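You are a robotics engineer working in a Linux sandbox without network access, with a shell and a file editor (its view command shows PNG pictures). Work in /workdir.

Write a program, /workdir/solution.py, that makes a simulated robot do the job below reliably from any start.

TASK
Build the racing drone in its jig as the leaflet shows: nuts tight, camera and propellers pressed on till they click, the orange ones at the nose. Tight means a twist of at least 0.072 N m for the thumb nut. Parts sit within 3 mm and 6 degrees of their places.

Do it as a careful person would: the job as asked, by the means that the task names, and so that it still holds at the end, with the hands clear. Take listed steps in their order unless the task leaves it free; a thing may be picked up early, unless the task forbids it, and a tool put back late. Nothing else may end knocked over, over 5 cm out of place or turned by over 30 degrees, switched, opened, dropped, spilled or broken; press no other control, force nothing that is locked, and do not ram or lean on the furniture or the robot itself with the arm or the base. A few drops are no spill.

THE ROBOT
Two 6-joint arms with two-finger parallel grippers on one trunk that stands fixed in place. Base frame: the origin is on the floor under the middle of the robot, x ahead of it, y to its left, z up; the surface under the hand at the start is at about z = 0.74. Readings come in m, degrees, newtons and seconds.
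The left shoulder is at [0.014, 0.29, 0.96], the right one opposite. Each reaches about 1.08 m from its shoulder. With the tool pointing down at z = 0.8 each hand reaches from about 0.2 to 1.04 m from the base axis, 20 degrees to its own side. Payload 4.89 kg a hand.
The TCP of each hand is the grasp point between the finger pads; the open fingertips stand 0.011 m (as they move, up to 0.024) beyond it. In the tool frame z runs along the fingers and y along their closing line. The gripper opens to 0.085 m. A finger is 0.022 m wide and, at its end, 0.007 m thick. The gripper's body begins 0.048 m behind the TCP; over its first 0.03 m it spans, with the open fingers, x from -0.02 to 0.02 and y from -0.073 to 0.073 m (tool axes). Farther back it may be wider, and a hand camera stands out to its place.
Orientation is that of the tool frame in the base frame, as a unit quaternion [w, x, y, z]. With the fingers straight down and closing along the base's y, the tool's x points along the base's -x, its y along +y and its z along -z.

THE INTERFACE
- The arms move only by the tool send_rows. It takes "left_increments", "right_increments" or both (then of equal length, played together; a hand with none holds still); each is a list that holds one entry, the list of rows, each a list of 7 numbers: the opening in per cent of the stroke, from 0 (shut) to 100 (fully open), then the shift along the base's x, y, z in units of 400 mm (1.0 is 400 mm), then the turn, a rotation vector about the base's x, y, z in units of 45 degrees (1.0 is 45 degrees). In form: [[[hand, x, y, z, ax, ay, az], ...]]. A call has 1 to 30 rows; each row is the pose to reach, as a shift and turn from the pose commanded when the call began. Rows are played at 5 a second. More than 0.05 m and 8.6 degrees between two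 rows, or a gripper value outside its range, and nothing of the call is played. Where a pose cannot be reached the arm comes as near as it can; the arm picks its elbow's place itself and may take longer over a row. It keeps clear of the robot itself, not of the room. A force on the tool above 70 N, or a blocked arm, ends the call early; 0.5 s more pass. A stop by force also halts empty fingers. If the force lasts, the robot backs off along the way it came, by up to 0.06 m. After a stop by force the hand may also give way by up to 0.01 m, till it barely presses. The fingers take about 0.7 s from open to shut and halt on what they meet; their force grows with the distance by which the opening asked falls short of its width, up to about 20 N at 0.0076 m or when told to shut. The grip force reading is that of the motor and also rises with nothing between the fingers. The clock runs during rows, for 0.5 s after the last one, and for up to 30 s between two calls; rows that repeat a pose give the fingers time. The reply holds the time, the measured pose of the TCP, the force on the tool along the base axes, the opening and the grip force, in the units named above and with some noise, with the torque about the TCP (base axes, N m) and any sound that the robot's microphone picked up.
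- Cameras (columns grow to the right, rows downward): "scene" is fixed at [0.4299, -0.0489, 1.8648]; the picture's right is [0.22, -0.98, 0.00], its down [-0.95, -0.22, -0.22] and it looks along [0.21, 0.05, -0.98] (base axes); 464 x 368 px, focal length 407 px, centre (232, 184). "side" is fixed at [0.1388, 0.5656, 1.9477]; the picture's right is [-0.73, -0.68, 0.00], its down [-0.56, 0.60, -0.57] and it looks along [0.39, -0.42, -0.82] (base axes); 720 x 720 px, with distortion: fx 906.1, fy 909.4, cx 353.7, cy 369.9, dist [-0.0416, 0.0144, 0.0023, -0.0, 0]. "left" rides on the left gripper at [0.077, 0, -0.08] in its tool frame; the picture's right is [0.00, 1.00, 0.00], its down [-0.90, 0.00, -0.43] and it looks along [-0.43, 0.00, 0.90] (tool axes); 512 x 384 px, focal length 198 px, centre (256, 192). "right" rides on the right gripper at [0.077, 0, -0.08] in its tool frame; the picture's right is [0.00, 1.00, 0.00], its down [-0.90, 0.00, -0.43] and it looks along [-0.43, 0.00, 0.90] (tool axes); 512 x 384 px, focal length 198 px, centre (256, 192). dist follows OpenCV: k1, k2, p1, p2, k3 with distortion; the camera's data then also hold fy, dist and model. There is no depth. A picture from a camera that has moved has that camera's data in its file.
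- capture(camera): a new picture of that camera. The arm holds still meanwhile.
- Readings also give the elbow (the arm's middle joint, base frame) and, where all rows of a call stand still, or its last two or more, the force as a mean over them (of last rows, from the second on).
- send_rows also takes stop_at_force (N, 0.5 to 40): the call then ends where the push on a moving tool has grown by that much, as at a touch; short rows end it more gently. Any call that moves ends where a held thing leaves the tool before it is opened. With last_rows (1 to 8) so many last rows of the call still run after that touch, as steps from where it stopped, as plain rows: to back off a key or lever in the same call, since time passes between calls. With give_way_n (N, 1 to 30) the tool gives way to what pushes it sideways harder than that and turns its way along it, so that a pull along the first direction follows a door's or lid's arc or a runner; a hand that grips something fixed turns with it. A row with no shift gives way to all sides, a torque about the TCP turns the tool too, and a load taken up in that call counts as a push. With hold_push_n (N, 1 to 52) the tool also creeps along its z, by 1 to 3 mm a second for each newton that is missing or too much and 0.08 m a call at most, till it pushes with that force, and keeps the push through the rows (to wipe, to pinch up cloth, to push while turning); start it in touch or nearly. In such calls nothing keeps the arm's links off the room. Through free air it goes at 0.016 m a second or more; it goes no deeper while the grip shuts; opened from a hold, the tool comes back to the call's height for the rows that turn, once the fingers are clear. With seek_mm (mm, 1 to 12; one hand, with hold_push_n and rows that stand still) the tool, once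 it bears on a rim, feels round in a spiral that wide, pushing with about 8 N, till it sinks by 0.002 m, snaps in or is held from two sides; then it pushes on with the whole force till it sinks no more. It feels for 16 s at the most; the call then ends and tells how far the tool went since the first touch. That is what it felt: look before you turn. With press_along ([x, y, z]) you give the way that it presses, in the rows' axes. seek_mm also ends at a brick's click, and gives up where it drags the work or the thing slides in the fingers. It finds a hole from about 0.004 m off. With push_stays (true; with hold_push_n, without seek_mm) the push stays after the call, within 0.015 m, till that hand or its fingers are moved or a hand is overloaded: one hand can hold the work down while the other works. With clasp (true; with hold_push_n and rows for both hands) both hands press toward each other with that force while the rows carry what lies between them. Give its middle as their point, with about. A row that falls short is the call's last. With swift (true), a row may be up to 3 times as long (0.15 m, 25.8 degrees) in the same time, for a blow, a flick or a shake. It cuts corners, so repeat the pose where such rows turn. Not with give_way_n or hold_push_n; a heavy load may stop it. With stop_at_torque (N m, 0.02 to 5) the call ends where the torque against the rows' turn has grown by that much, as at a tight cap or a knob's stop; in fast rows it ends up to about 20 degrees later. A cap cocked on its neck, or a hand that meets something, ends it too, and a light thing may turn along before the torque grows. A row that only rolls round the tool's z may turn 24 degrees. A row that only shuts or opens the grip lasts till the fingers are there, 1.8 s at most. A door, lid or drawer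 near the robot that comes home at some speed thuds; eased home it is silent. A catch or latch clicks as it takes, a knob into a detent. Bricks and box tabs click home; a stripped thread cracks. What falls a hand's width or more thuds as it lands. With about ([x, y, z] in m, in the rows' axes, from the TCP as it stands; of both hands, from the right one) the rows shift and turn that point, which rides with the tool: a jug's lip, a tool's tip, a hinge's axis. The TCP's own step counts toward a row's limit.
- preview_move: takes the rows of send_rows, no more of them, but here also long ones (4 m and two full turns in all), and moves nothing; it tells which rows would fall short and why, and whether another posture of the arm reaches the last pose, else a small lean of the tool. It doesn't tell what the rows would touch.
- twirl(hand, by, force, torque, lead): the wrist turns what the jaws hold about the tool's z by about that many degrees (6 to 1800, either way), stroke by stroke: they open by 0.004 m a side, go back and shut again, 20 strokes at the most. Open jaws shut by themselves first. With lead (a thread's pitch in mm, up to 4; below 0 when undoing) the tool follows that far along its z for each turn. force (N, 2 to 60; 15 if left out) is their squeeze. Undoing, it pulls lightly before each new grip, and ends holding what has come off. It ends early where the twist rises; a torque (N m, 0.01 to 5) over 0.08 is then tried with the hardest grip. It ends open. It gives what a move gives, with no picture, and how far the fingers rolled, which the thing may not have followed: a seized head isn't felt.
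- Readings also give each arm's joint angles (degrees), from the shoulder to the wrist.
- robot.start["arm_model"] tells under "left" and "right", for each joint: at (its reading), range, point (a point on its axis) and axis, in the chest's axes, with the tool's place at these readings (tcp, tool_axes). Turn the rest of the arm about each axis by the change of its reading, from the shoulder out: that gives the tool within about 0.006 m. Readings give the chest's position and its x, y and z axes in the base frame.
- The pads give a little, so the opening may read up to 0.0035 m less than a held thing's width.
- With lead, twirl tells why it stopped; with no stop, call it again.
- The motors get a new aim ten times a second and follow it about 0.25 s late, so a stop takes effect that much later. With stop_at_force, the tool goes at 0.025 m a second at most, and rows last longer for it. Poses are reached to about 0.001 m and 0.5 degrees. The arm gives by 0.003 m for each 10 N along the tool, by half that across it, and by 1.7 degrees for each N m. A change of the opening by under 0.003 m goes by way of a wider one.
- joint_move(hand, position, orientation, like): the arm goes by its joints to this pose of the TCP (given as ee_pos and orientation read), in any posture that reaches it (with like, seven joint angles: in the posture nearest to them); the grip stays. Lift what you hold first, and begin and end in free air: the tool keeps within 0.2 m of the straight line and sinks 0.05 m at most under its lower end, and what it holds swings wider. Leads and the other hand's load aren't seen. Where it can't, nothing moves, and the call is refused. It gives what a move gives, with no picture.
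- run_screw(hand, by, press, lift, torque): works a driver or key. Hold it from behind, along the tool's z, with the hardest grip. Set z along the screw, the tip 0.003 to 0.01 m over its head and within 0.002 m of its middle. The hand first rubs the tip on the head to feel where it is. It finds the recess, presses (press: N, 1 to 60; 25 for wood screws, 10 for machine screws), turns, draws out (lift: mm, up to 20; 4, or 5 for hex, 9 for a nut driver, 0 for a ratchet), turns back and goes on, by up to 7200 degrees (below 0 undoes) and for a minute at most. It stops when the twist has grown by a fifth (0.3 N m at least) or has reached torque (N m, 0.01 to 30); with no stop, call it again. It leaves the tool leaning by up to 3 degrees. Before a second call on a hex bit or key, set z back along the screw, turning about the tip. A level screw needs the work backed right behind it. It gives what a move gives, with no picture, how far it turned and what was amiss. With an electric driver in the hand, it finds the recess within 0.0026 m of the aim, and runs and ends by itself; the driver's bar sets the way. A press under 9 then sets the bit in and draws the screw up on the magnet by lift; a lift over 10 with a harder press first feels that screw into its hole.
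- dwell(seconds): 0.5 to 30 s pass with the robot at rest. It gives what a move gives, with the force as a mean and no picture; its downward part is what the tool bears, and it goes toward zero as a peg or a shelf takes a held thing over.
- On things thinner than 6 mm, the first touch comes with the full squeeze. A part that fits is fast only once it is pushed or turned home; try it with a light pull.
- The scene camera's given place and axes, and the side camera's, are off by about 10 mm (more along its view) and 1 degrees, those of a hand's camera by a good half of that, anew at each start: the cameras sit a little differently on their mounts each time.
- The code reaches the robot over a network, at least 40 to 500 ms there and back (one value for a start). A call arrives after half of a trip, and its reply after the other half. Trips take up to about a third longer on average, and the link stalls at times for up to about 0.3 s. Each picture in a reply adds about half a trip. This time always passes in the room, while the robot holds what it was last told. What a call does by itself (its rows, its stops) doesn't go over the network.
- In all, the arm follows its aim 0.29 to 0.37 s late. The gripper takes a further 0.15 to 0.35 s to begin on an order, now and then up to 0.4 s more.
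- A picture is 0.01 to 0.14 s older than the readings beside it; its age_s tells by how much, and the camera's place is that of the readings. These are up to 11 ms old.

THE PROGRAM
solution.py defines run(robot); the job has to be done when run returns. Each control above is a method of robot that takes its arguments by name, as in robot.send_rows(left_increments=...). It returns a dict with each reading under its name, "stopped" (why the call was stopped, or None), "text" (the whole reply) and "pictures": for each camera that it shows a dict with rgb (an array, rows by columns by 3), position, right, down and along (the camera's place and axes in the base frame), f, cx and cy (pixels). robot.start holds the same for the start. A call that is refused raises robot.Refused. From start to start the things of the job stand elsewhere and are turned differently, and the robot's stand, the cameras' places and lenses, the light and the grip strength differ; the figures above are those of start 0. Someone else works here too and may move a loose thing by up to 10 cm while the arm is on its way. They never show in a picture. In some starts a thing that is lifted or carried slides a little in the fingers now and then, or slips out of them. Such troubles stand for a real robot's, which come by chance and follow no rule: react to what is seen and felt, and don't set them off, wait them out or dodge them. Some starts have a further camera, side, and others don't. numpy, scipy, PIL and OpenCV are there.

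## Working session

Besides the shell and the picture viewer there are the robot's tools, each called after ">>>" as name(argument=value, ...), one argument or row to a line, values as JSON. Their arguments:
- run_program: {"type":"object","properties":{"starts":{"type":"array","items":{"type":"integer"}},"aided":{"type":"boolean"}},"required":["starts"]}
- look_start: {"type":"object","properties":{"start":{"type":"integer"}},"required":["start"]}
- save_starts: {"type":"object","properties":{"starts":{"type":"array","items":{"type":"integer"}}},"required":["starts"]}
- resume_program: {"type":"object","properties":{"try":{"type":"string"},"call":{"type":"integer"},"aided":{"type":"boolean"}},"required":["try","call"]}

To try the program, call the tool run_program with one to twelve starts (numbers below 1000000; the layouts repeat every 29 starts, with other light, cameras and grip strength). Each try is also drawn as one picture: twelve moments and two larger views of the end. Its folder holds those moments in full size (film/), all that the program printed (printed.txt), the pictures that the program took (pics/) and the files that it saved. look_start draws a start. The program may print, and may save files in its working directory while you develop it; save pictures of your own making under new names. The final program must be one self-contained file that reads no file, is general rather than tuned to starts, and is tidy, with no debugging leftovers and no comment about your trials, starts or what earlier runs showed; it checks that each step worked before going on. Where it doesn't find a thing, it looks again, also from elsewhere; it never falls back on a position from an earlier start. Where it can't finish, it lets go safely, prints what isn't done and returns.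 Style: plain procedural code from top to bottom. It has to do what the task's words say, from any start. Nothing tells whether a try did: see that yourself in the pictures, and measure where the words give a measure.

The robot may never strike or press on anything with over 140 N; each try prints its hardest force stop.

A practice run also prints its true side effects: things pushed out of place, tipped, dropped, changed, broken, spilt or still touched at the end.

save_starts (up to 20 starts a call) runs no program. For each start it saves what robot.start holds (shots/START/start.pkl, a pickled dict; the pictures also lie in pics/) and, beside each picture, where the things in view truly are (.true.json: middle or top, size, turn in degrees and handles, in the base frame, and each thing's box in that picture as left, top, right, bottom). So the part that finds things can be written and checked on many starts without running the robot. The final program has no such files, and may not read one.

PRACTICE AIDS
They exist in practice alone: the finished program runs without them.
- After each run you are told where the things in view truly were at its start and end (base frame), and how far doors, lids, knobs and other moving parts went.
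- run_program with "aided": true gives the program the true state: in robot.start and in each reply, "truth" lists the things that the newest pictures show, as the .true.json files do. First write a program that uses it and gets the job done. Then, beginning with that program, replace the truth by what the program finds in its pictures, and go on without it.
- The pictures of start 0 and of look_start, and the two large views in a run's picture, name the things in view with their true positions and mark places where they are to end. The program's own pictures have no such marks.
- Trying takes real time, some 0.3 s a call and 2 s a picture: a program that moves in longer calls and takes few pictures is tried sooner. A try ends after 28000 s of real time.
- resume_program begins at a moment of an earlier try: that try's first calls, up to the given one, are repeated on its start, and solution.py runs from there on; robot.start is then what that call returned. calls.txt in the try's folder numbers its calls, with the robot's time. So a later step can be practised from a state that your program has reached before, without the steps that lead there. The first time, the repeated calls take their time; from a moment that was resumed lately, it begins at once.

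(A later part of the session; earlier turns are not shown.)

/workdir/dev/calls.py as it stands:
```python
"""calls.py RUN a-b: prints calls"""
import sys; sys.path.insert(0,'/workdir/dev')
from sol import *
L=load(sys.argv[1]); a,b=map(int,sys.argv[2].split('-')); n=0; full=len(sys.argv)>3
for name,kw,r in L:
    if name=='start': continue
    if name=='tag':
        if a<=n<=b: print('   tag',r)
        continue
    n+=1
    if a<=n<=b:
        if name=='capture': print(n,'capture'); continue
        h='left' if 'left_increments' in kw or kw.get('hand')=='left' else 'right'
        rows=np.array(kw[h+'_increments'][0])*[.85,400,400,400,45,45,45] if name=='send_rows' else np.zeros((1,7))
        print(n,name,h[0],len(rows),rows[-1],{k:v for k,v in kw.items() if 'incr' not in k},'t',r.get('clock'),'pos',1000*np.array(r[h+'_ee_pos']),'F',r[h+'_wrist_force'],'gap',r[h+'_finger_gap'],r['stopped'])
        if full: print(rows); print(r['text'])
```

View /workdir/tmp/a.png

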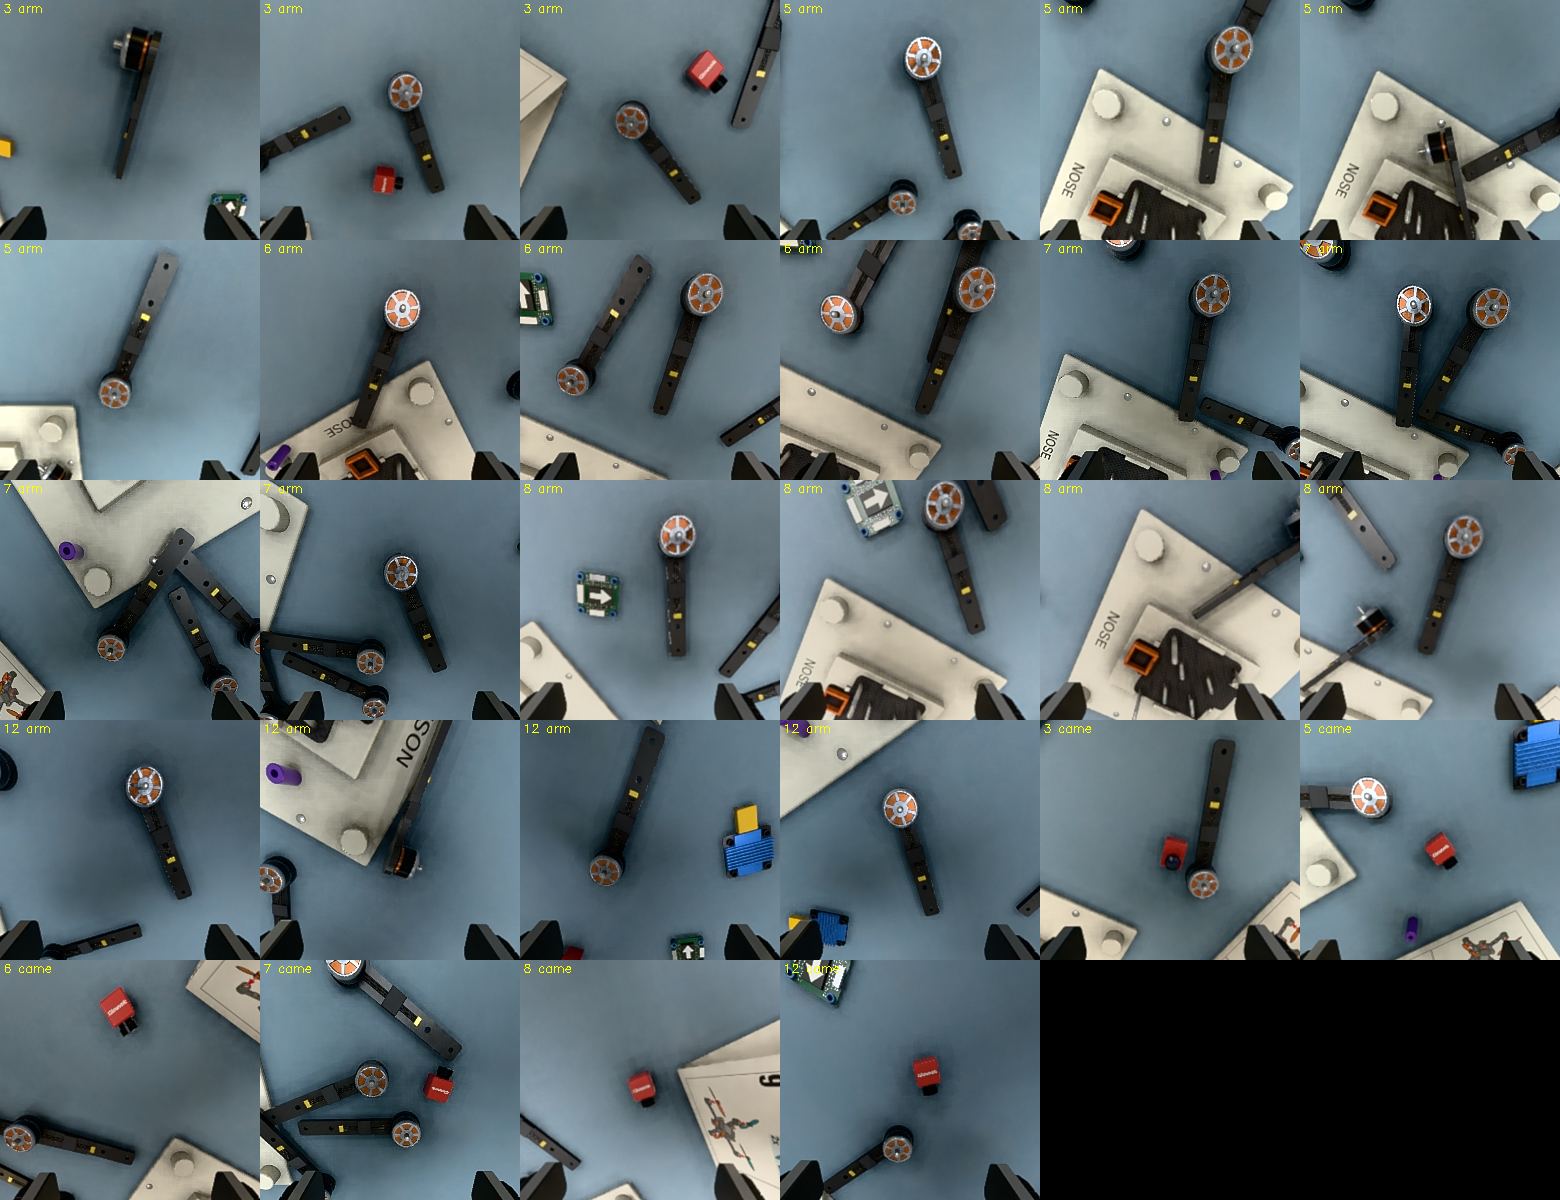

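View /workdir/tmp/c.png

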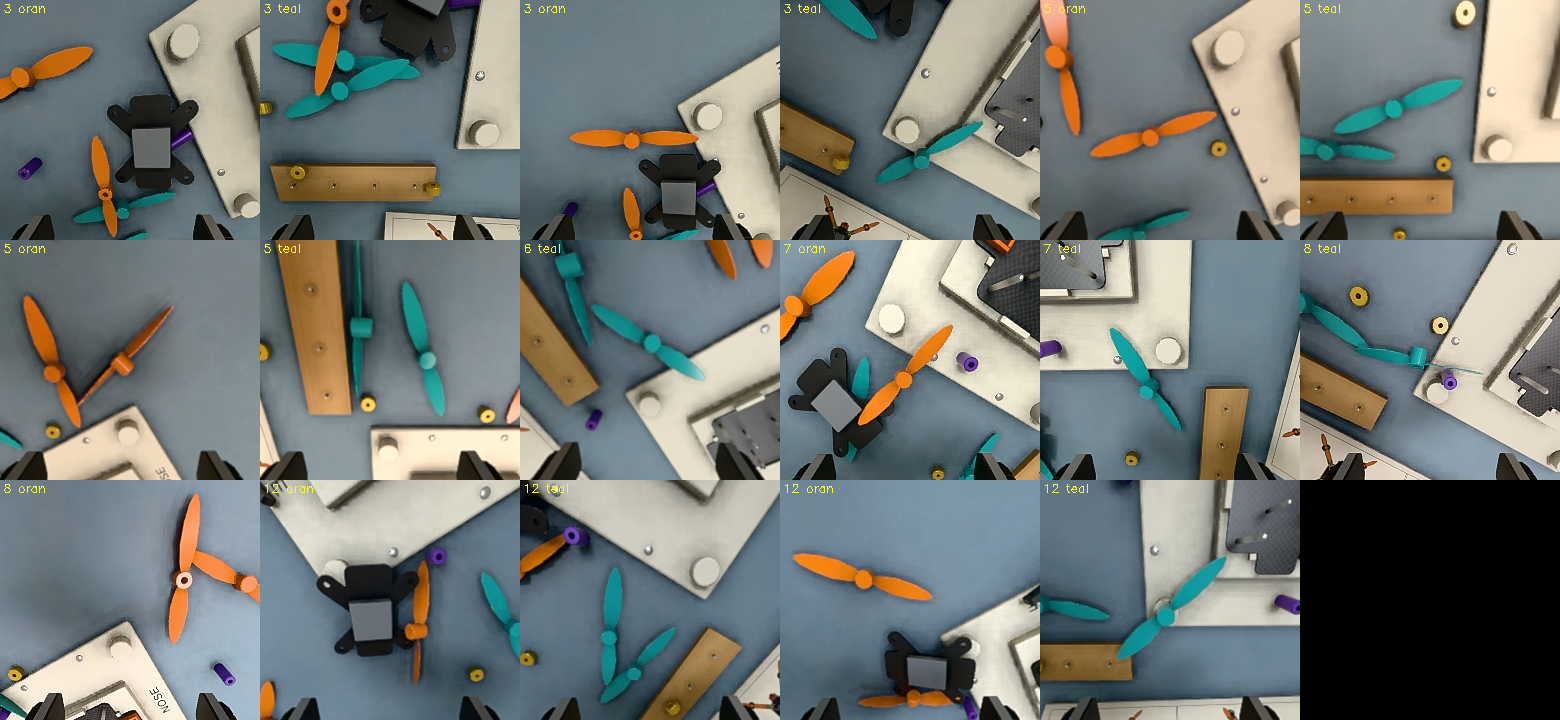

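View /workdir/tmp/p.png

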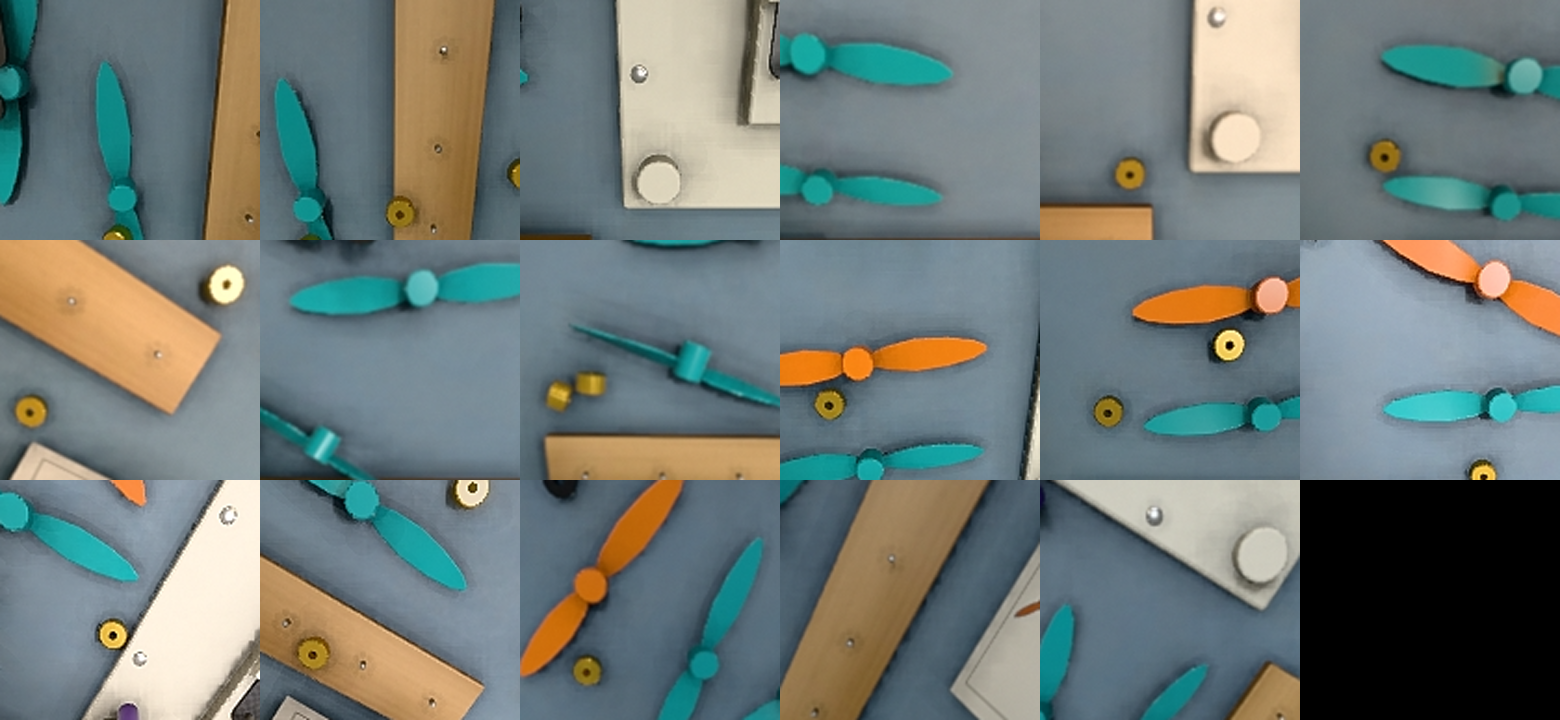

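View /workdir/tmp/b.png

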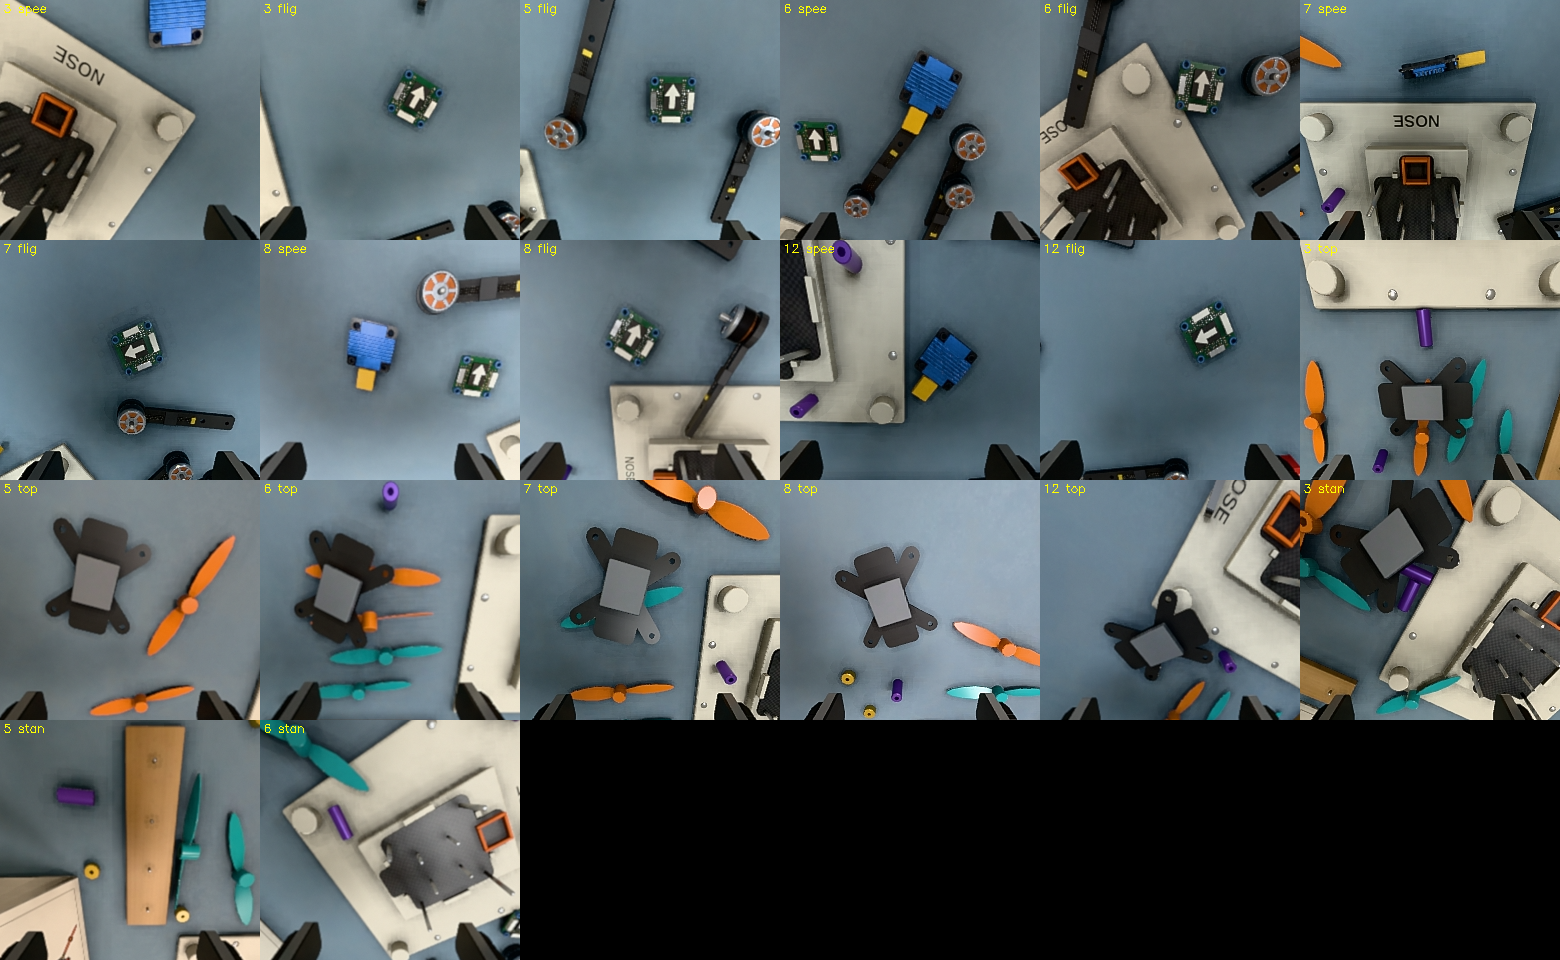

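```bash
cd /workdir; for r in 013_start16 013_start6 014_start26 019_start125 019_start126; do n=$(grep -m1 LOST runs/$r/out.txt | sed 's/ *#\([0-9]*\).*/\1/'); echo "== $r $n"; grep -B7 -A7 -m1 LOST runs/$r/out.txt | grep -E "MOVE|hunt" | cut -c1-150; python3 dev/calls.py $r $((n-3))-$n | cut -c1-170; done
```

```text
== 013_start16 502
MOVE teal propeller right final 5 [ 763.86 -228.56  740.     91.05] tool [-148.95   -0.      0.  ] -> [758.06 -65.73 789.8  134.8 ] [-105.2   -0.     
  hunt teal propeller [ 761.2 -139.6] True
MOVE teal propeller right final 5 [ 764.07 -229.75  740.     88.81] tool [-121.19   -0.      0.  ] -> [758.06 -65.73 789.8  134.8 ] [-75.2  -0.   -0. 
499 send_rows r 4 [ 0.  0.  0.  0.  0. -0.  0.] {} t 1122.5 pos [ 763.6 -228.8  774.4] F [-0.1, -0.5, -0.2] gap 0.0147 None
   tag load teal propeller
500 capture
501 send_rows r 2 [ 0.  0.  0. 10.  0. -0. -0.] {} t 1124.0 pos [ 763.9 -229.   784. ] F [0.1, -0.4, 0.1] gap 0.0147 None
502 send_rows r 11 [  0.    -5.79 162.8   58.22   0.     0.    43.77] {} t 1126.2 pos [ 761.6 -137.7  865.6] F [-0.5, 0.8, -0.7] gap 0.0001 stopped in row 7 (right hand):
== 013_start6 633
MOVE teal propeller right final 1 [412. -82. 740. 120.] tool [-120.   -0.    0.] -> [706.17 -67.63 789.8  134.78] [-105.22   -0.      0.  ]
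  hunt teal propeller [411.6 -82.6] True
  hunt teal propeller [332. -18.] True
MOVE teal propeller right final 2 [ 349.36 -126.79  740.    137.36] tool [-132.64   -0.      0.  ] -> [706.17 -67.63 789.8  134.78] [-135.22   -0.    
630 capture
   tag not on
631 capture
632 send_rows r 1 [ 0.  0.  0.  0. -0.  0. -0.] {} t 1268.5 pos [708.3 -68.3 842.5] F [-0.3, -1.1, 1.1] gap 0.0148 None
633 send_rows r 13 [   0.   -294.25  -14.33  -49.8    -0.      0.    -14.78] {} t 1272.1 pos [411.6 -82.6 792.9] F [0.1, -0.2, -0.1] gap 0.0002 stopped in row 13 (right h
== 014_start26 135
MOVE speed controller left final 14 [657.31 212.49 740.    96.93] tool [-83.07  -0.    -0.  ] -> [716.81  20.28 770.3    0.06] [-179.94   -0.      0. 
  hunt speed controller [683.8 127.5] True
MOVE speed controller left final 14 [668.97 190.33 740.    85.82] tool [-94.18  -0.     0.  ] -> [716.81  20.28 770.3    0.06] [-179.94   -0.      0. 
132 send_rows l 4 [ 0.  0.  0.  0.  0.  0. -0.] {} t 257.8 pos [657.9 212.8 763.1] F [0.1, -0.2, -0.4] gap 0.0421 None
   tag load speed controller
133 capture
134 send_rows l 2 [ 0.  0.  0. 10. -0. -0. -0.] {} t 259.7 pos [657.3 212.7 773.4] F [-0.2, 0.5, -0.1] gap 0.0421 None
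135 send_rows l 18 [   0.     58.78 -192.65   53.03   -0.     -0.    -97.23] {} t 262.4 pos [683.8 128.4 851. ] F [-0.6, 0.2, 0.7] gap 0.0 stopped in row 10 (left hand): 
== 019_start125 293
MOVE standoff right final 20 [ 948.88 -248.82  739.8    -5.  ] tool [-5.   -0.7  -7.97] -> [750.78 -64.16 770.2   -0.06] [-0.06 -0.01 -8.  ]
  hunt standoff [ 807.6 -114.4] True
NO MOVE [array([ 917.96, -254.93,  745.82,   70.89])]
290 send_rows r 4 [0. 0. 0. 0. 0. 0. 0.] {} t 517.0 pos [ 949.6 -248.9  785.7] F [-0.4, 0.5, -0.2] gap 0.0112 None
   tag load standoff
291 capture
292 send_rows r 2 [ 0.  0.  0. 10.  0.  0.  0.] {} t 518.5 pos [ 948.9 -247.7  796.2] F [0.8, -1.1, -0.3] gap 0.0112 None
293 send_rows r 12 [   0.   -198.57  184.34   71.51   -0.      0.      4.94] {} t 521.0 pos [ 805.6 -113.   875.1] F [-0.9, 0.3, -0.5] gap 0.0 stopped in row 9 (right han
== 019_start126 391
MOVE nut right final 13 [ 770.16 -357.19  739.3    -5.  ] tool [-125.   -0.    0.] -> [582.83  54.1  803.7   30.06] [-89.94  -0.    -0.  ]
MOVE nut right final 19 [ 859.5  -223.67  739.3     0.  ] tool [60.  0. -0.] -> [582.83  54.1  803.7   30.06] [90.06  0.    0.  ]
MOVE nut right final 10 [ 924.47 -261.69  739.3     5.  ] tool [65.  0. -0.] -> [582.83  54.1  803.7   30.06] [90.06  0.    0.  ]
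388 send_rows r 4 [0. 0. 0. 0. 0. 0. 0.] {} t 671.3 pos [ 770.2 -357.2  765.7] F [-0.7, 0.1, -0.3] gap 0.0139 None
   tag load nut
389 capture
390 send_rows r 2 [ 0.  0.  0. 10.  0. -0. -0.] {} t 672.6 pos [ 770.  -357.6  776.3] F [-0.3, 0.4, 0.4] gap 0.0139 None
391 send_rows r 17 [   0.   -187.06  412.38   71.33   -0.     -0.     35.06] {} t 675.0 pos [ 687.4 -169.8  852.2] F [0.6, -1.9, -1.2] gap 0.0 stopped in row 10 (right ha
```

```bash
cd /workdir && ls && cat mk.sh && wc -l src/*.py && ls dev | head -80
```

```text
__pycache__
dev
mk.sh
pics
runs
shots
solution.py
src
start0
tmp
#!/bin/bash
# mk.sh dev [checkpoint] | mk.sh final
cd /workdir/src
if [ "$1" = final ]; then cat [a-w]_*.py | grep -v '# dev$' > ../solution.py
else cat [a-w]_*.py $EXTRA z_log.py > ../solution.py; [ -n "$2" ] && echo "RESUME = '/workdir/runs/$2.pkl'" >> ../solution.py; fi
python3 -m py_compile ../solution.py
   235 src/a_base.py
   147 src/b_shapes.py
   204 src/c_sight.py
    98 src/d_jig.py
   162 src/e_stock.py
   211 src/f_plan.py
   458 src/g_work.py
    20 src/x1.py
    39 src/x10.py
    26 src/x2.py
    32 src/x3.py
    16 src/x4.py
     9 src/x5.py
   130 src/x6.py
    39 src/x7.py
    48 src/x8.py
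    91 src/x9.py
    29 src/x_common.py
    54 src/z_log.py
  2048 total
again.py
cal5.py
calls.py
dims.py
dims2.py
dims3.py
f_base.py
f_jig.py
fitdev.py
geo.py
lg.py
lib0.py
logs.py
mock.py
mont.py
pics.py
sol.py
t1.py
t10.py
t2.py
t20.py
t21.py
t22.py
t23.py
t24.py
t25.py
t26.py
t27.py
t28.py
t29.py
t3.py
t30.py
t31.py
t32.py
t33.py
t34.py
t35.py
t4.py
t5.py
t6.py
t7.py
t8.py
t9.py
v1.py
v2.py
v3.py
v4.py
```

```bash
cd /workdir && cat src/a_base.py src/b_shapes.py
```

```text
"""Builds the racing drone in its jig. Lengths are in mm and angles in degrees; poses are 4 x 4 matrices."""
from functools import lru_cache
from itertools import product

import cv2
import numpy as np
from scipy.ndimage import map_coordinates
from scipy.spatial.transform import Rotation

HANDS = ("left", "right")
SIDE = {"left": 1, "right": -1}
CORNERS = ((1, 1), (-1, 1), (-1, -1), (1, -1))
W = {}  # all that is known of the robot and the bench


# ---------------------------------------------------------------- poses

def pose(place=(0, 0, 0), turn=(0, 0, 0)):
    """The pose at a place, turned by a rotation vector."""
    result = np.eye(4)
    result[:3, :3] = cv2.Rodrigues(np.radians(turn, dtype=float))[0]
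    result[:3, 3] = place
    return result


def flat(x, y, z, yaw=0.0):
    return pose((x, y, z), (0, 0, yaw))


def inverse(frame):
    return np.linalg.inv(frame)


def apply(frame, points):
    return np.asarray(points, float) @ frame[:3, :3].T + frame[:3, 3]


def turn_of(frame):
    return Rotation.from_matrix(frame[:3, :3]).as_rotvec(degrees=True)


def yaw_of(frame):
    return np.degrees(np.arctan2(frame[1, 0] - frame[0, 1], frame[0, 0] + frame[1, 1]))


def raised(frame, height):
    return pose((0, 0, height)) @ frame


def turned(frame, pivot, turn):
    """A pose turned about a point, by a rotation vector in the base's axes."""
    return pose(pivot, turn) @ pose(-np.asarray(pivot)) @ frame


def length(vector):
    return np.sqrt(np.square(vector).sum(-1))


def cross(first, second):
    return np.array([first[k - 2] * second[k - 1] - first[k - 1] * second[k - 2] for k in range(3)])


def unit(vector):
    return vector / (length(vector)[..., None] + 1e-12)


def wrapped(angle):
    return (angle + 180) % 360 - 180


def apart(first, second):
    """The distance and the angle between two poses."""
    return length(first[:3, 3] - second[:3, 3]), length(turn_of(first @ inverse(second)))


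DOWN = pose(turn=(0, 180, 0))
LENS = pose((77, 0, -80), (0, -25.45, 0)) @ flat(0, 0, 0, 90)
PINCH = pose((0, 0, 21))  # where the fingertips hold a part


def hand_pose(place, yaw=0.0, lean=(0, 0)):
    """The tool pointing down with its camera behind it as seen along yaw, then leant about the base's x and y."""
    return pose(place, (lean[0], lean[1], 0)) @ flat(0, 0, 0, yaw) @ DOWN


def yaw_and_lean(tool):
    axis = cross((0, 0, -1), tool[:3, 2])
    lean = unit(axis) * np.degrees(np.arctan2(length(axis), -tool[2, 2]))
    return yaw_of(pose(turn=-lean) @ tool @ DOWN), lean[:2]


def reach_of_tips(gap):
    """How far the fingertips stand beyond the TCP at an opening."""
    return np.sqrt(57.5 ** 2 - (gap / 2 - 5.5) ** 2) - 33.0


# ---------------------------------------------------------------- the arms

UPPER_ARM, FOREARM, WRIST_OFFSET, WRIST_LINK, HAND_LENGTH = 425.0, 392.0, 134.0, 100.0, 242.0


def posture(hand, tool):
    """How the arm stands with its tool at a pose: spare reach, two joint angles and balls that enclose its links."""
    mirror = np.array([1, -SIDE[hand], 1])
    root = W["root"][hand] * mirror
    tip, ahead, fingers = tool[:3, 3] * mirror, -tool[:3, 0] * mirror, tool[:3, 2] * mirror
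    wrist = tip - HAND_LENGTH * fingers
    out = wrist - root
    pan = np.arctan2(out[1], out[0]) - np.arcsin(min(1.0, WRIST_OFFSET / length(out[:2])))
    along, inward = np.array([np.cos(pan), np.sin(pan), 0]), np.array([-np.sin(pan), np.cos(pan), 0])
    link = unit(cross(fingers, inward))
    knuckle = wrist - WRIST_LINK * link
    run, rise = (knuckle - root) @ along, knuckle[2] - root[2]
    span = np.hypot(run, rise)
    bend = np.arccos(np.clip((span ** 2 - UPPER_ARM ** 2 - FOREARM ** 2) / (2 * UPPER_ARM * FOREARM), -1, 1))
    lift = np.arctan2(run, rise) - np.arctan2(FOREARM * np.sin(bend), UPPER_ARM + FOREARM * np.cos(bend))
    elbow = root + UPPER_ARM * (np.sin(lift) * along + np.array([0, 0, np.cos(lift)]))
    roll = np.arctan2(cross(link, ahead) @ fingers, link @ ahead)
    balls = np.array([elbow - 5 * inward, knuckle - 147 * inward, knuckle - 10 * link, wrist - 20 * fingers,
                      wrist + 80 * fingers]) * mirror
    return {"spare": UPPER_ARM + FOREARM - span, "pan": np.degrees(pan), "roll": np.degrees(roll),
            "balls": balls, "radii": np.array([58, 45, 45, 45, 45])}


def reachable(hand, tool):
    """Whether the arm gets its tool to a pose, and keeps off the walls there."""
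    stance = posture(hand, tool)
    sideways = stance["balls"][:, 1] * SIDE[hand] + stance["radii"]
    return stance["spare"] > 8 and abs(stance["roll"]) < 168 and sideways.max() < W["wall"][hand] - 15


def unwound_yaw(hand, tool):
    """The tool's yaw, counted so that the last joint gets from one such yaw to any other within its range."""
    stance = posture(hand, tool)
    near = (stance["roll"] - stance["pan"]) * SIDE[hand]
    return near + wrapped(yaw_and_lean(tool)[0] - near)


def note(reply):
    """Takes in the readings of a reply. After a stop, both arms go on from where they are."""
    W["reply"] = reply
    W["heard"] += str(reply.get("heard", ""))
    for hand in HANDS:
        w, x, y, z = reply[hand + "_orientation"]
        turn = Rotation.from_quat([x, y, z, w]).as_rotvec(degrees=True)
        W["tool"][hand] = pose(1000 * np.array(reply[hand + "_ee_pos"]), turn)
        W["gap"][hand] = 1000 * reply[hand + "_finger_gap"]
        W["force"][hand] = np.array(reply[hand + "_wrist_force"])
    if reply.get("stopped"):
        W["aim"] = dict(W["tool"])
    return reply


def play(hand, path, gap=None, **options):
    """Moves the tool through the poses of a path, a row each, until something stops it."""
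    if gap is not None:
        W["grip"][hand] = float(np.clip(gap / 0.85, 0, 100))
    for first in range(0, len(path), 22):
        part, start = path[first:first + 22], W["aim"][hand]
        rows = [[W["grip"][hand], *((goal[:3, 3] - start[:3, 3]) / 400).tolist(),
                 *(turn_of(goal @ inverse(start)) / 45).tolist()] for goal in part]
        reply = note(W["robot"].send_rows(**{hand + "_increments": [rows]}, **options))
        W["aim"][hand] = part[-1]
        distance, angle = apart(part[-1], W["tool"][hand])
        settled = first + 22 >= len(path)
        if reply["stopped"] or "hold_push_n" in options or (settled and (distance > 8 or angle > 3)):
            W["aim"][hand] = W["tool"][hand]
            break
    return reply


def line(hand, start, goal, step=40.0):
    """The poses on the straight way from one pose to another."""
    yaws = unwound_yaw(hand, start), unwound_yaw(hand, goal)
    leans = yaw_and_lean(start)[1], yaw_and_lean(goal)[1]
    turning = np.hypot(yaws[1] - yaws[0], length(leans[1] - leans[0]))
    count = int(np.ceil(max(apart(start, goal)[0] / step, turning / 7.5, 1)))
    return [hand_pose(start[:3, 3] * (1 - t) + goal[:3, 3] * t, yaws[0] * (1 - t) + yaws[1] * t,
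                      leans[0] * (1 - t) + leans[1] * t) for t in np.arange(1, count + 1) / count]


def glide(hand, *goals, gap=None, step=40.0, rest=2, **options):
    """Moves straight from goal to goal and rests at the last one for some rows."""
    path = [W["aim"][hand]]
    for goal in goals:
        path += line(hand, path[-1], goal, step)
    return play(hand, path[1:] + [path[-1]] * rest, gap, **options)


def settle(hand, goal, tolerance):
    """Brings the tool closely to a pose. The arm ignores very small steps, so it backs off and comes again."""
    for attempt in range(5):
        distance, angle = apart(W["tool"][hand], goal)
        if distance < tolerance and angle < 0.45:
            break
        if attempt:
            miss = 0.7 * (W["tool"][hand][:3, 3] - goal[:3, 3])
            W["aim"][hand] = pose(miss) @ turned(goal, goal[:3, 3], 0.7 * turn_of(W["tool"][hand] @ inverse(goal)))
        play(hand, [raised(goal @ flat(0, 0, 0, 1.3), 3), goal, goal, goal])
    return apart(W["tool"][hand], goal)[0] < 2


def lower(hand, stages, force=3.0):
    """Goes straight down until it touches, in stages: each a height and the step by which it is approached."""
    path, top = [W["aim"][hand]], W["tool"][hand][2, 3]
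    for height, step in stages:
        if height < top:
            path += line(hand, path[-1], raised(path[-1], height - top), step)
            top = height
    return bool(play(hand, path[1:] + path[-1:], stop_at_force=force)["stopped"])


def squeeze(hand, gap):
    """Opens or shuts the fingers and waits for them."""
    return play(hand, [W["aim"][hand]] * 4, gap)


def park(hand):
    """Takes a hand up and back, out of the other one's way."""
    rest = hand_pose((420, 330 * SIDE[hand], W["table"] + 290))
    if apart(W["aim"][hand], rest)[0] > 20:
        glide(hand, raised(W["aim"][hand], max(0, W["table"] + 170 - W["aim"][hand][2, 3])), rest, gap=85, rest=0)


def begin(robot):
    W.clear()
    W.update(robot=robot, heard="", tool={}, gap={}, force={}, mount={hand: np.eye(4) for hand in HANDS},
             offsets={hand: [] for hand in HANDS}, tint={hand: TABLE_RGB for hand in HANDS}, sighted=set(),
             wall={hand: np.inf for hand in HANDS}, load={hand: None for hand in HANDS}, table=740.0,
             loose=[], built=[], faults=[])
    start = note(robot.start)
    W["aim"] = dict(W["tool"])
    W["grip"] = {hand: min(100.0, W["gap"][hand] / 0.85) for hand in HANDS}
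    W["root"] = {hand: 1000 * (np.array(start["arm_model"][hand]["point"][0]) + start["chest position"])
                 for hand in HANDS}


# ---------------------------------------------------------------- shapes

OTHER, TABLE, UNSEEN, WHITE, GREY, DARK, RED, ORANGE, GOLD, GREEN, TEAL, BLUE, PURPLE, KNOWN = range(14)
UP = np.array([0.0, 0.0, 1.0])


def prism(colour, outline, low, high, edges="all", frame=np.eye(4)):
    """A convex solid: an anticlockwise outline between two heights. Edges tells which of them show crisply."""
    foot = np.c_[outline, np.full(len(outline), float(low))]
    top, along = foot + (high - low) * UP, np.roll(foot, -1, 0) - foot
    out = unit(np.cross(along, UP))
    lines = [(top[i], along[i], out[i], UP) for i in range(len(top)) if edges != "none"]
    if edges == "all":
        lines += [(foot[i], along[i], out[i], -UP) for i in range(len(top))]
        lines += [(foot[i], top[i] - foot[i], out[i], out[i - 1]) for i in range(len(top))]
    marks = []
    for start, run, first, second in lines:
        count = int(np.clip(length(run) / 2.5, 1, 24))
        marks += [(start + (0.1 + 0.8 * (k + 0.5) / count) * run, unit(run), first, second) for k in range(count)]
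    normals = np.vstack([UP, -UP, out])
    solid = {"colour": colour, "corners": np.vstack([foot, top]), "marks": np.reshape(marks, (-1, 4, 3)),
             "faces": np.c_[normals, np.r_[-high, low, -(out * foot).sum(1)]]}
    return moved(solid, frame)


def moved(solid, frame):
    marks = solid["marks"] @ frame[:3, :3].T
    marks[:, 0] += frame[:3, 3]
    return {"colour": solid["colour"], "corners": apply(frame, solid["corners"]), "marks": marks,
            "faces": solid["faces"] @ inverse(frame)}


def box(colour, xs, ys, zs, edges="all", frame=np.eye(4)):
    return prism(colour, [(xs[0], ys[0]), (xs[1], ys[0]), (xs[1], ys[1]), (xs[0], ys[1])], *zs, edges, frame)


def drum(colour, centre, radius, zs, edges="all", frame=np.eye(4)):
    angles = np.arange(16) * np.pi / 8
    return prism(colour, centre + 1.013 * radius * np.c_[np.cos(angles), np.sin(angles)], *zs, edges, frame)


def shape_of(*solids):
    """Solids gathered into arrays. A mark is a point of an edge, the edge's direction and its faces' normals."""
    most = max(len(solid["faces"]) for solid in solids)
    return {"solids": solids, "colours": np.array([solid["colour"] for solid in solids]),
            "corners": np.vstack([solid["corners"] for solid in solids]),
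            "faces": np.array([np.resize(solid["faces"], (most, 4)) for solid in solids]),
            "marks": np.vstack([solid["marks"] for solid in solids]),
            "mark_colours": np.concatenate([[solid["colour"]] * len(solid["marks"]) for solid in solids])}


def cast(shape, eye, rays):
    """How far rays go until they meet a shape, and the colour that they meet."""
    faces = shape["faces"].astype(np.float32)
    slopes = faces[..., :3] @ rays.T.astype(np.float32) + 1e-9
    crossings = -(faces @ np.append(eye, 1).astype(np.float32))[..., None] / slopes
    entry = np.where(slopes < 0, crossings, 0).max(1)
    entry[entry >= np.where(slopes > 0, crossings, np.inf).min(1)] = np.inf
    return entry.min(0), np.where(np.isinf(entry.min(0)), OTHER, shape["colours"][entry.argmin(0)])


def skin_of(shape):
    """Points all over a shape's solids, closer together on the small ones."""
    points = []
    for solid in shape["solids"]:
        foot, top = np.split(solid["corners"], 2)
        step = np.clip(np.ptp(solid["corners"], axis=0).min() / 4, 3.5, 12)
        ends = np.hstack([foot, top])
        rim = np.vstack([np.linspace(first, second, int(length((second - first)[:3]) / step) + 1, endpoint=False)
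                         for first, second in zip(ends, np.roll(ends, -1, 0))])
        points += list(np.linspace(rim[:, :3], rim[:, 3:], int(length(top[0] - foot[0]) / step) + 2))
        rings = int(-(solid["faces"][2:] @ np.append(foot.mean(0), 1)).max() / step)
        points += [ring.reshape(-1, 3) for ring in np.linspace(ends.mean(0), rim, rings + 1, endpoint=False)]
    return np.vstack(points)


def hand_shape(gap):
    """The wrist, the gripper's camera and body and the fingers at an opening, in the tool's frame."""
    tip, pad = reach_of_tips(gap), gap / 2
    solids = [drum(DARK, (0, 0), 46, (-290, -150), "none"), box(DARK, (30, 95), (-23, 23), (-125, -80), "none"),
              drum(DARK, (0, 0), 40, (-150, -78), "none"), box(DARK, (-20, 20), (-32, 32), (-78, -49), "none")]
    for side in (0, 180):
        across = flat(0, 0, 0, side) @ pose(turn=np.full(3, 120 / np.sqrt(3)))
        solids += [box(DARK, (pad, pad + 7), (tip - 38, tip), (-11, 11), "none", across),
                   prism(DARK, [(pad + 6, tip - 48), (pad + 17, tip - 48), (pad + 14, tip - 9), (pad + 6, tip - 6)],
                         -8, 8, "none", across),
                   prism(DARK, [(8, -72), (20, -78), (pad + 13, tip - 46), (pad + 7, tip - 39), (pad + 2, tip - 44)],
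                         -18, 18, "none", across),
                   prism(DARK, [(20, -84), (68, -84), (pad + 33, tip - 48), (pad + 25, tip - 44), (pad + 8, tip - 44)],
                         -13, 13, "none", across)]
    return shape_of(*solids)


def mirrored(side):
    """The outline whose one half is given, about the x axis."""
    return [(x, -y) for x, y in side] + [(x, y) for x, y in side[::-1] if y]


def propeller_shape(colour):
    blade = mirrored([(8, 4.7), (20, 7.8), (34, 8.45), (50, 6.65), (63.4, 2.1)])
    return shape_of(drum(colour, (0, 0), 7.2, (0, 16.6)),
                    *(prism(colour, blade, -0.5, 0.5, frame=flat(0, 0, 4.9, yaw) @ pose(turn=(21, 0, 0)))
                      for yaw in (0, 180)))


EAR = mirrored([(20, 8), (48, 8), (52, 6.9), (55, 4), (56.1, 0)])
SHAPES = {
    "jig": shape_of(box(WHITE, (-107.65, 107.65), (-107.65, 107.65), (0, 6.7), "top"),
                    box(WHITE, (-65, 65), (-48, 48), (0, 21), "none"),
                    *(drum(WHITE, (88.4 * x, 88.4 * y), 11, (0, 24.5), "none") for x, y in CORNERS),
                    box(DARK, (-42, 42), (-42, 42), (21, 24.5), "none"),
                    box(DARK, (-64, 58), (-16, 16), (21, 24.5), "none"),
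                    box(ORANGE, (-63.4, -38.2), (-12.6, 12.6), (24.5, 31.7), "top"),
                    box(DARK, (-60.4, -41.2), (-9.6, 9.6), (24.5, 31.8), "none"),
                    *(drum(GREY, (15.25 * x, 15.25 * y), 1.5, (24.5, 54.5), "none") for x, y in CORNERS),
                    *(drum(GREY, (34 * x, 34 * y), 2, (24.5, 72.5), "none") for x, y in CORNERS)),
    "arm": shape_of(box(DARK, (13.8, 115), (-7.9, 7.9), (0, 5)), box(GOLD, (56.8, 60.4), (-3.4, 3.4), (5, 8.2)),
                    drum(DARK, (125, 0), 15.3, (0, 8)), drum(DARK, (125, 0), 13, (8, 21), "none"),
                    drum(GREY, (125, 0), 12.7, (21, 24.9), "top"), drum(GREY, (125, 0), 2.5, (24.9, 34), "none")),
    "speed controller": shape_of(box(DARK, (-21, 21), (-21, 21), (0, 3), "none"),
                                 box(GOLD, (21, 40.6), (-7.7, 7.7), (1.4, 7.9)),
                                 box(BLUE, (-19.9, 20.6), (-11.6, 11.6), (3, 7.2)),
                                 box(BLUE, (-11, 11), (-20.6, 20.6), (3, 6.6)),
                                 *(drum(DARK, (15.25 * x, 15.25 * y), 3.3, (3, 9), "none") for x, y in CORNERS)),
    "flight controller": shape_of(box(GREEN, (-19, 19), (-19, 19), (0, 3), "none"),
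                                  box(DARK, (-14, 7), (-7.5, 7.5), (3, 8.8), "none"),
                                  prism(WHITE, [(-13.7, 0), (-3.8, -6.9), (-3.8, 6.9)], 8.8, 9),
                                  box(WHITE, (-3.8, 6.3), (-2.6, 2.6), (8.8, 9)),
                                  box(WHITE, (12.9, 18.3), (-8.1, 8.1), (8.3, 8.5)),
                                  box(WHITE, (-7, 7), (13.3, 18.7), (8.3, 8.5)),
                                  box(GREY, (-7, 7), (-18.7, -13.3), (8.3, 8.5), "none"),
                                  *(drum(DARK, (15.25 * x, 15.25 * y), 3.3, (3, 9), "none") for x, y in CORNERS)),
    "camera": shape_of(box(RED, (-9.1, 9.1), (-9.1, 9.1), (0, 23.8)),
                       drum(DARK, (0, 0), 6.4, (9.1, 17.8), frame=pose((0, 0, 15.9), (0, -90, 0)))),
    "standoff": shape_of(drum(PURPLE, (0, 0), 5.75, (0.2, 29.6))),
    "top plate": shape_of(box(DARK, (-48, 48), (-19.1, 19.1), (0, 3)),
                          box(GREY, (-20, 20), (-17.8, 17.8), (3, 9.1), "top"),
                          *(prism(DARK, EAR, 0, 3, frame=flat(0, 0, 0, yaw)) for yaw in (45, 135, 225, 315))),
    "nut": shape_of(drum(GOLD, (0, 0), 7.35, (0.7, 9.4))),
    "orange propeller": propeller_shape(ORANGE),
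    "teal propeller": propeller_shape(TEAL),
}
WINDINGS = shape_of(drum(ORANGE, (0, 0), 11.1, (-0.3, -0.2)))  # of the motor under a propeller
NUTS = shape_of(*(drum(GOLD, (34 * x, 34 * y), 7.35, (64.6, 73.3)) for x, y in CORNERS))  # on the frame
SKINS = {kind: skin_of(shape) for kind, shape in SHAPES.items()}
```

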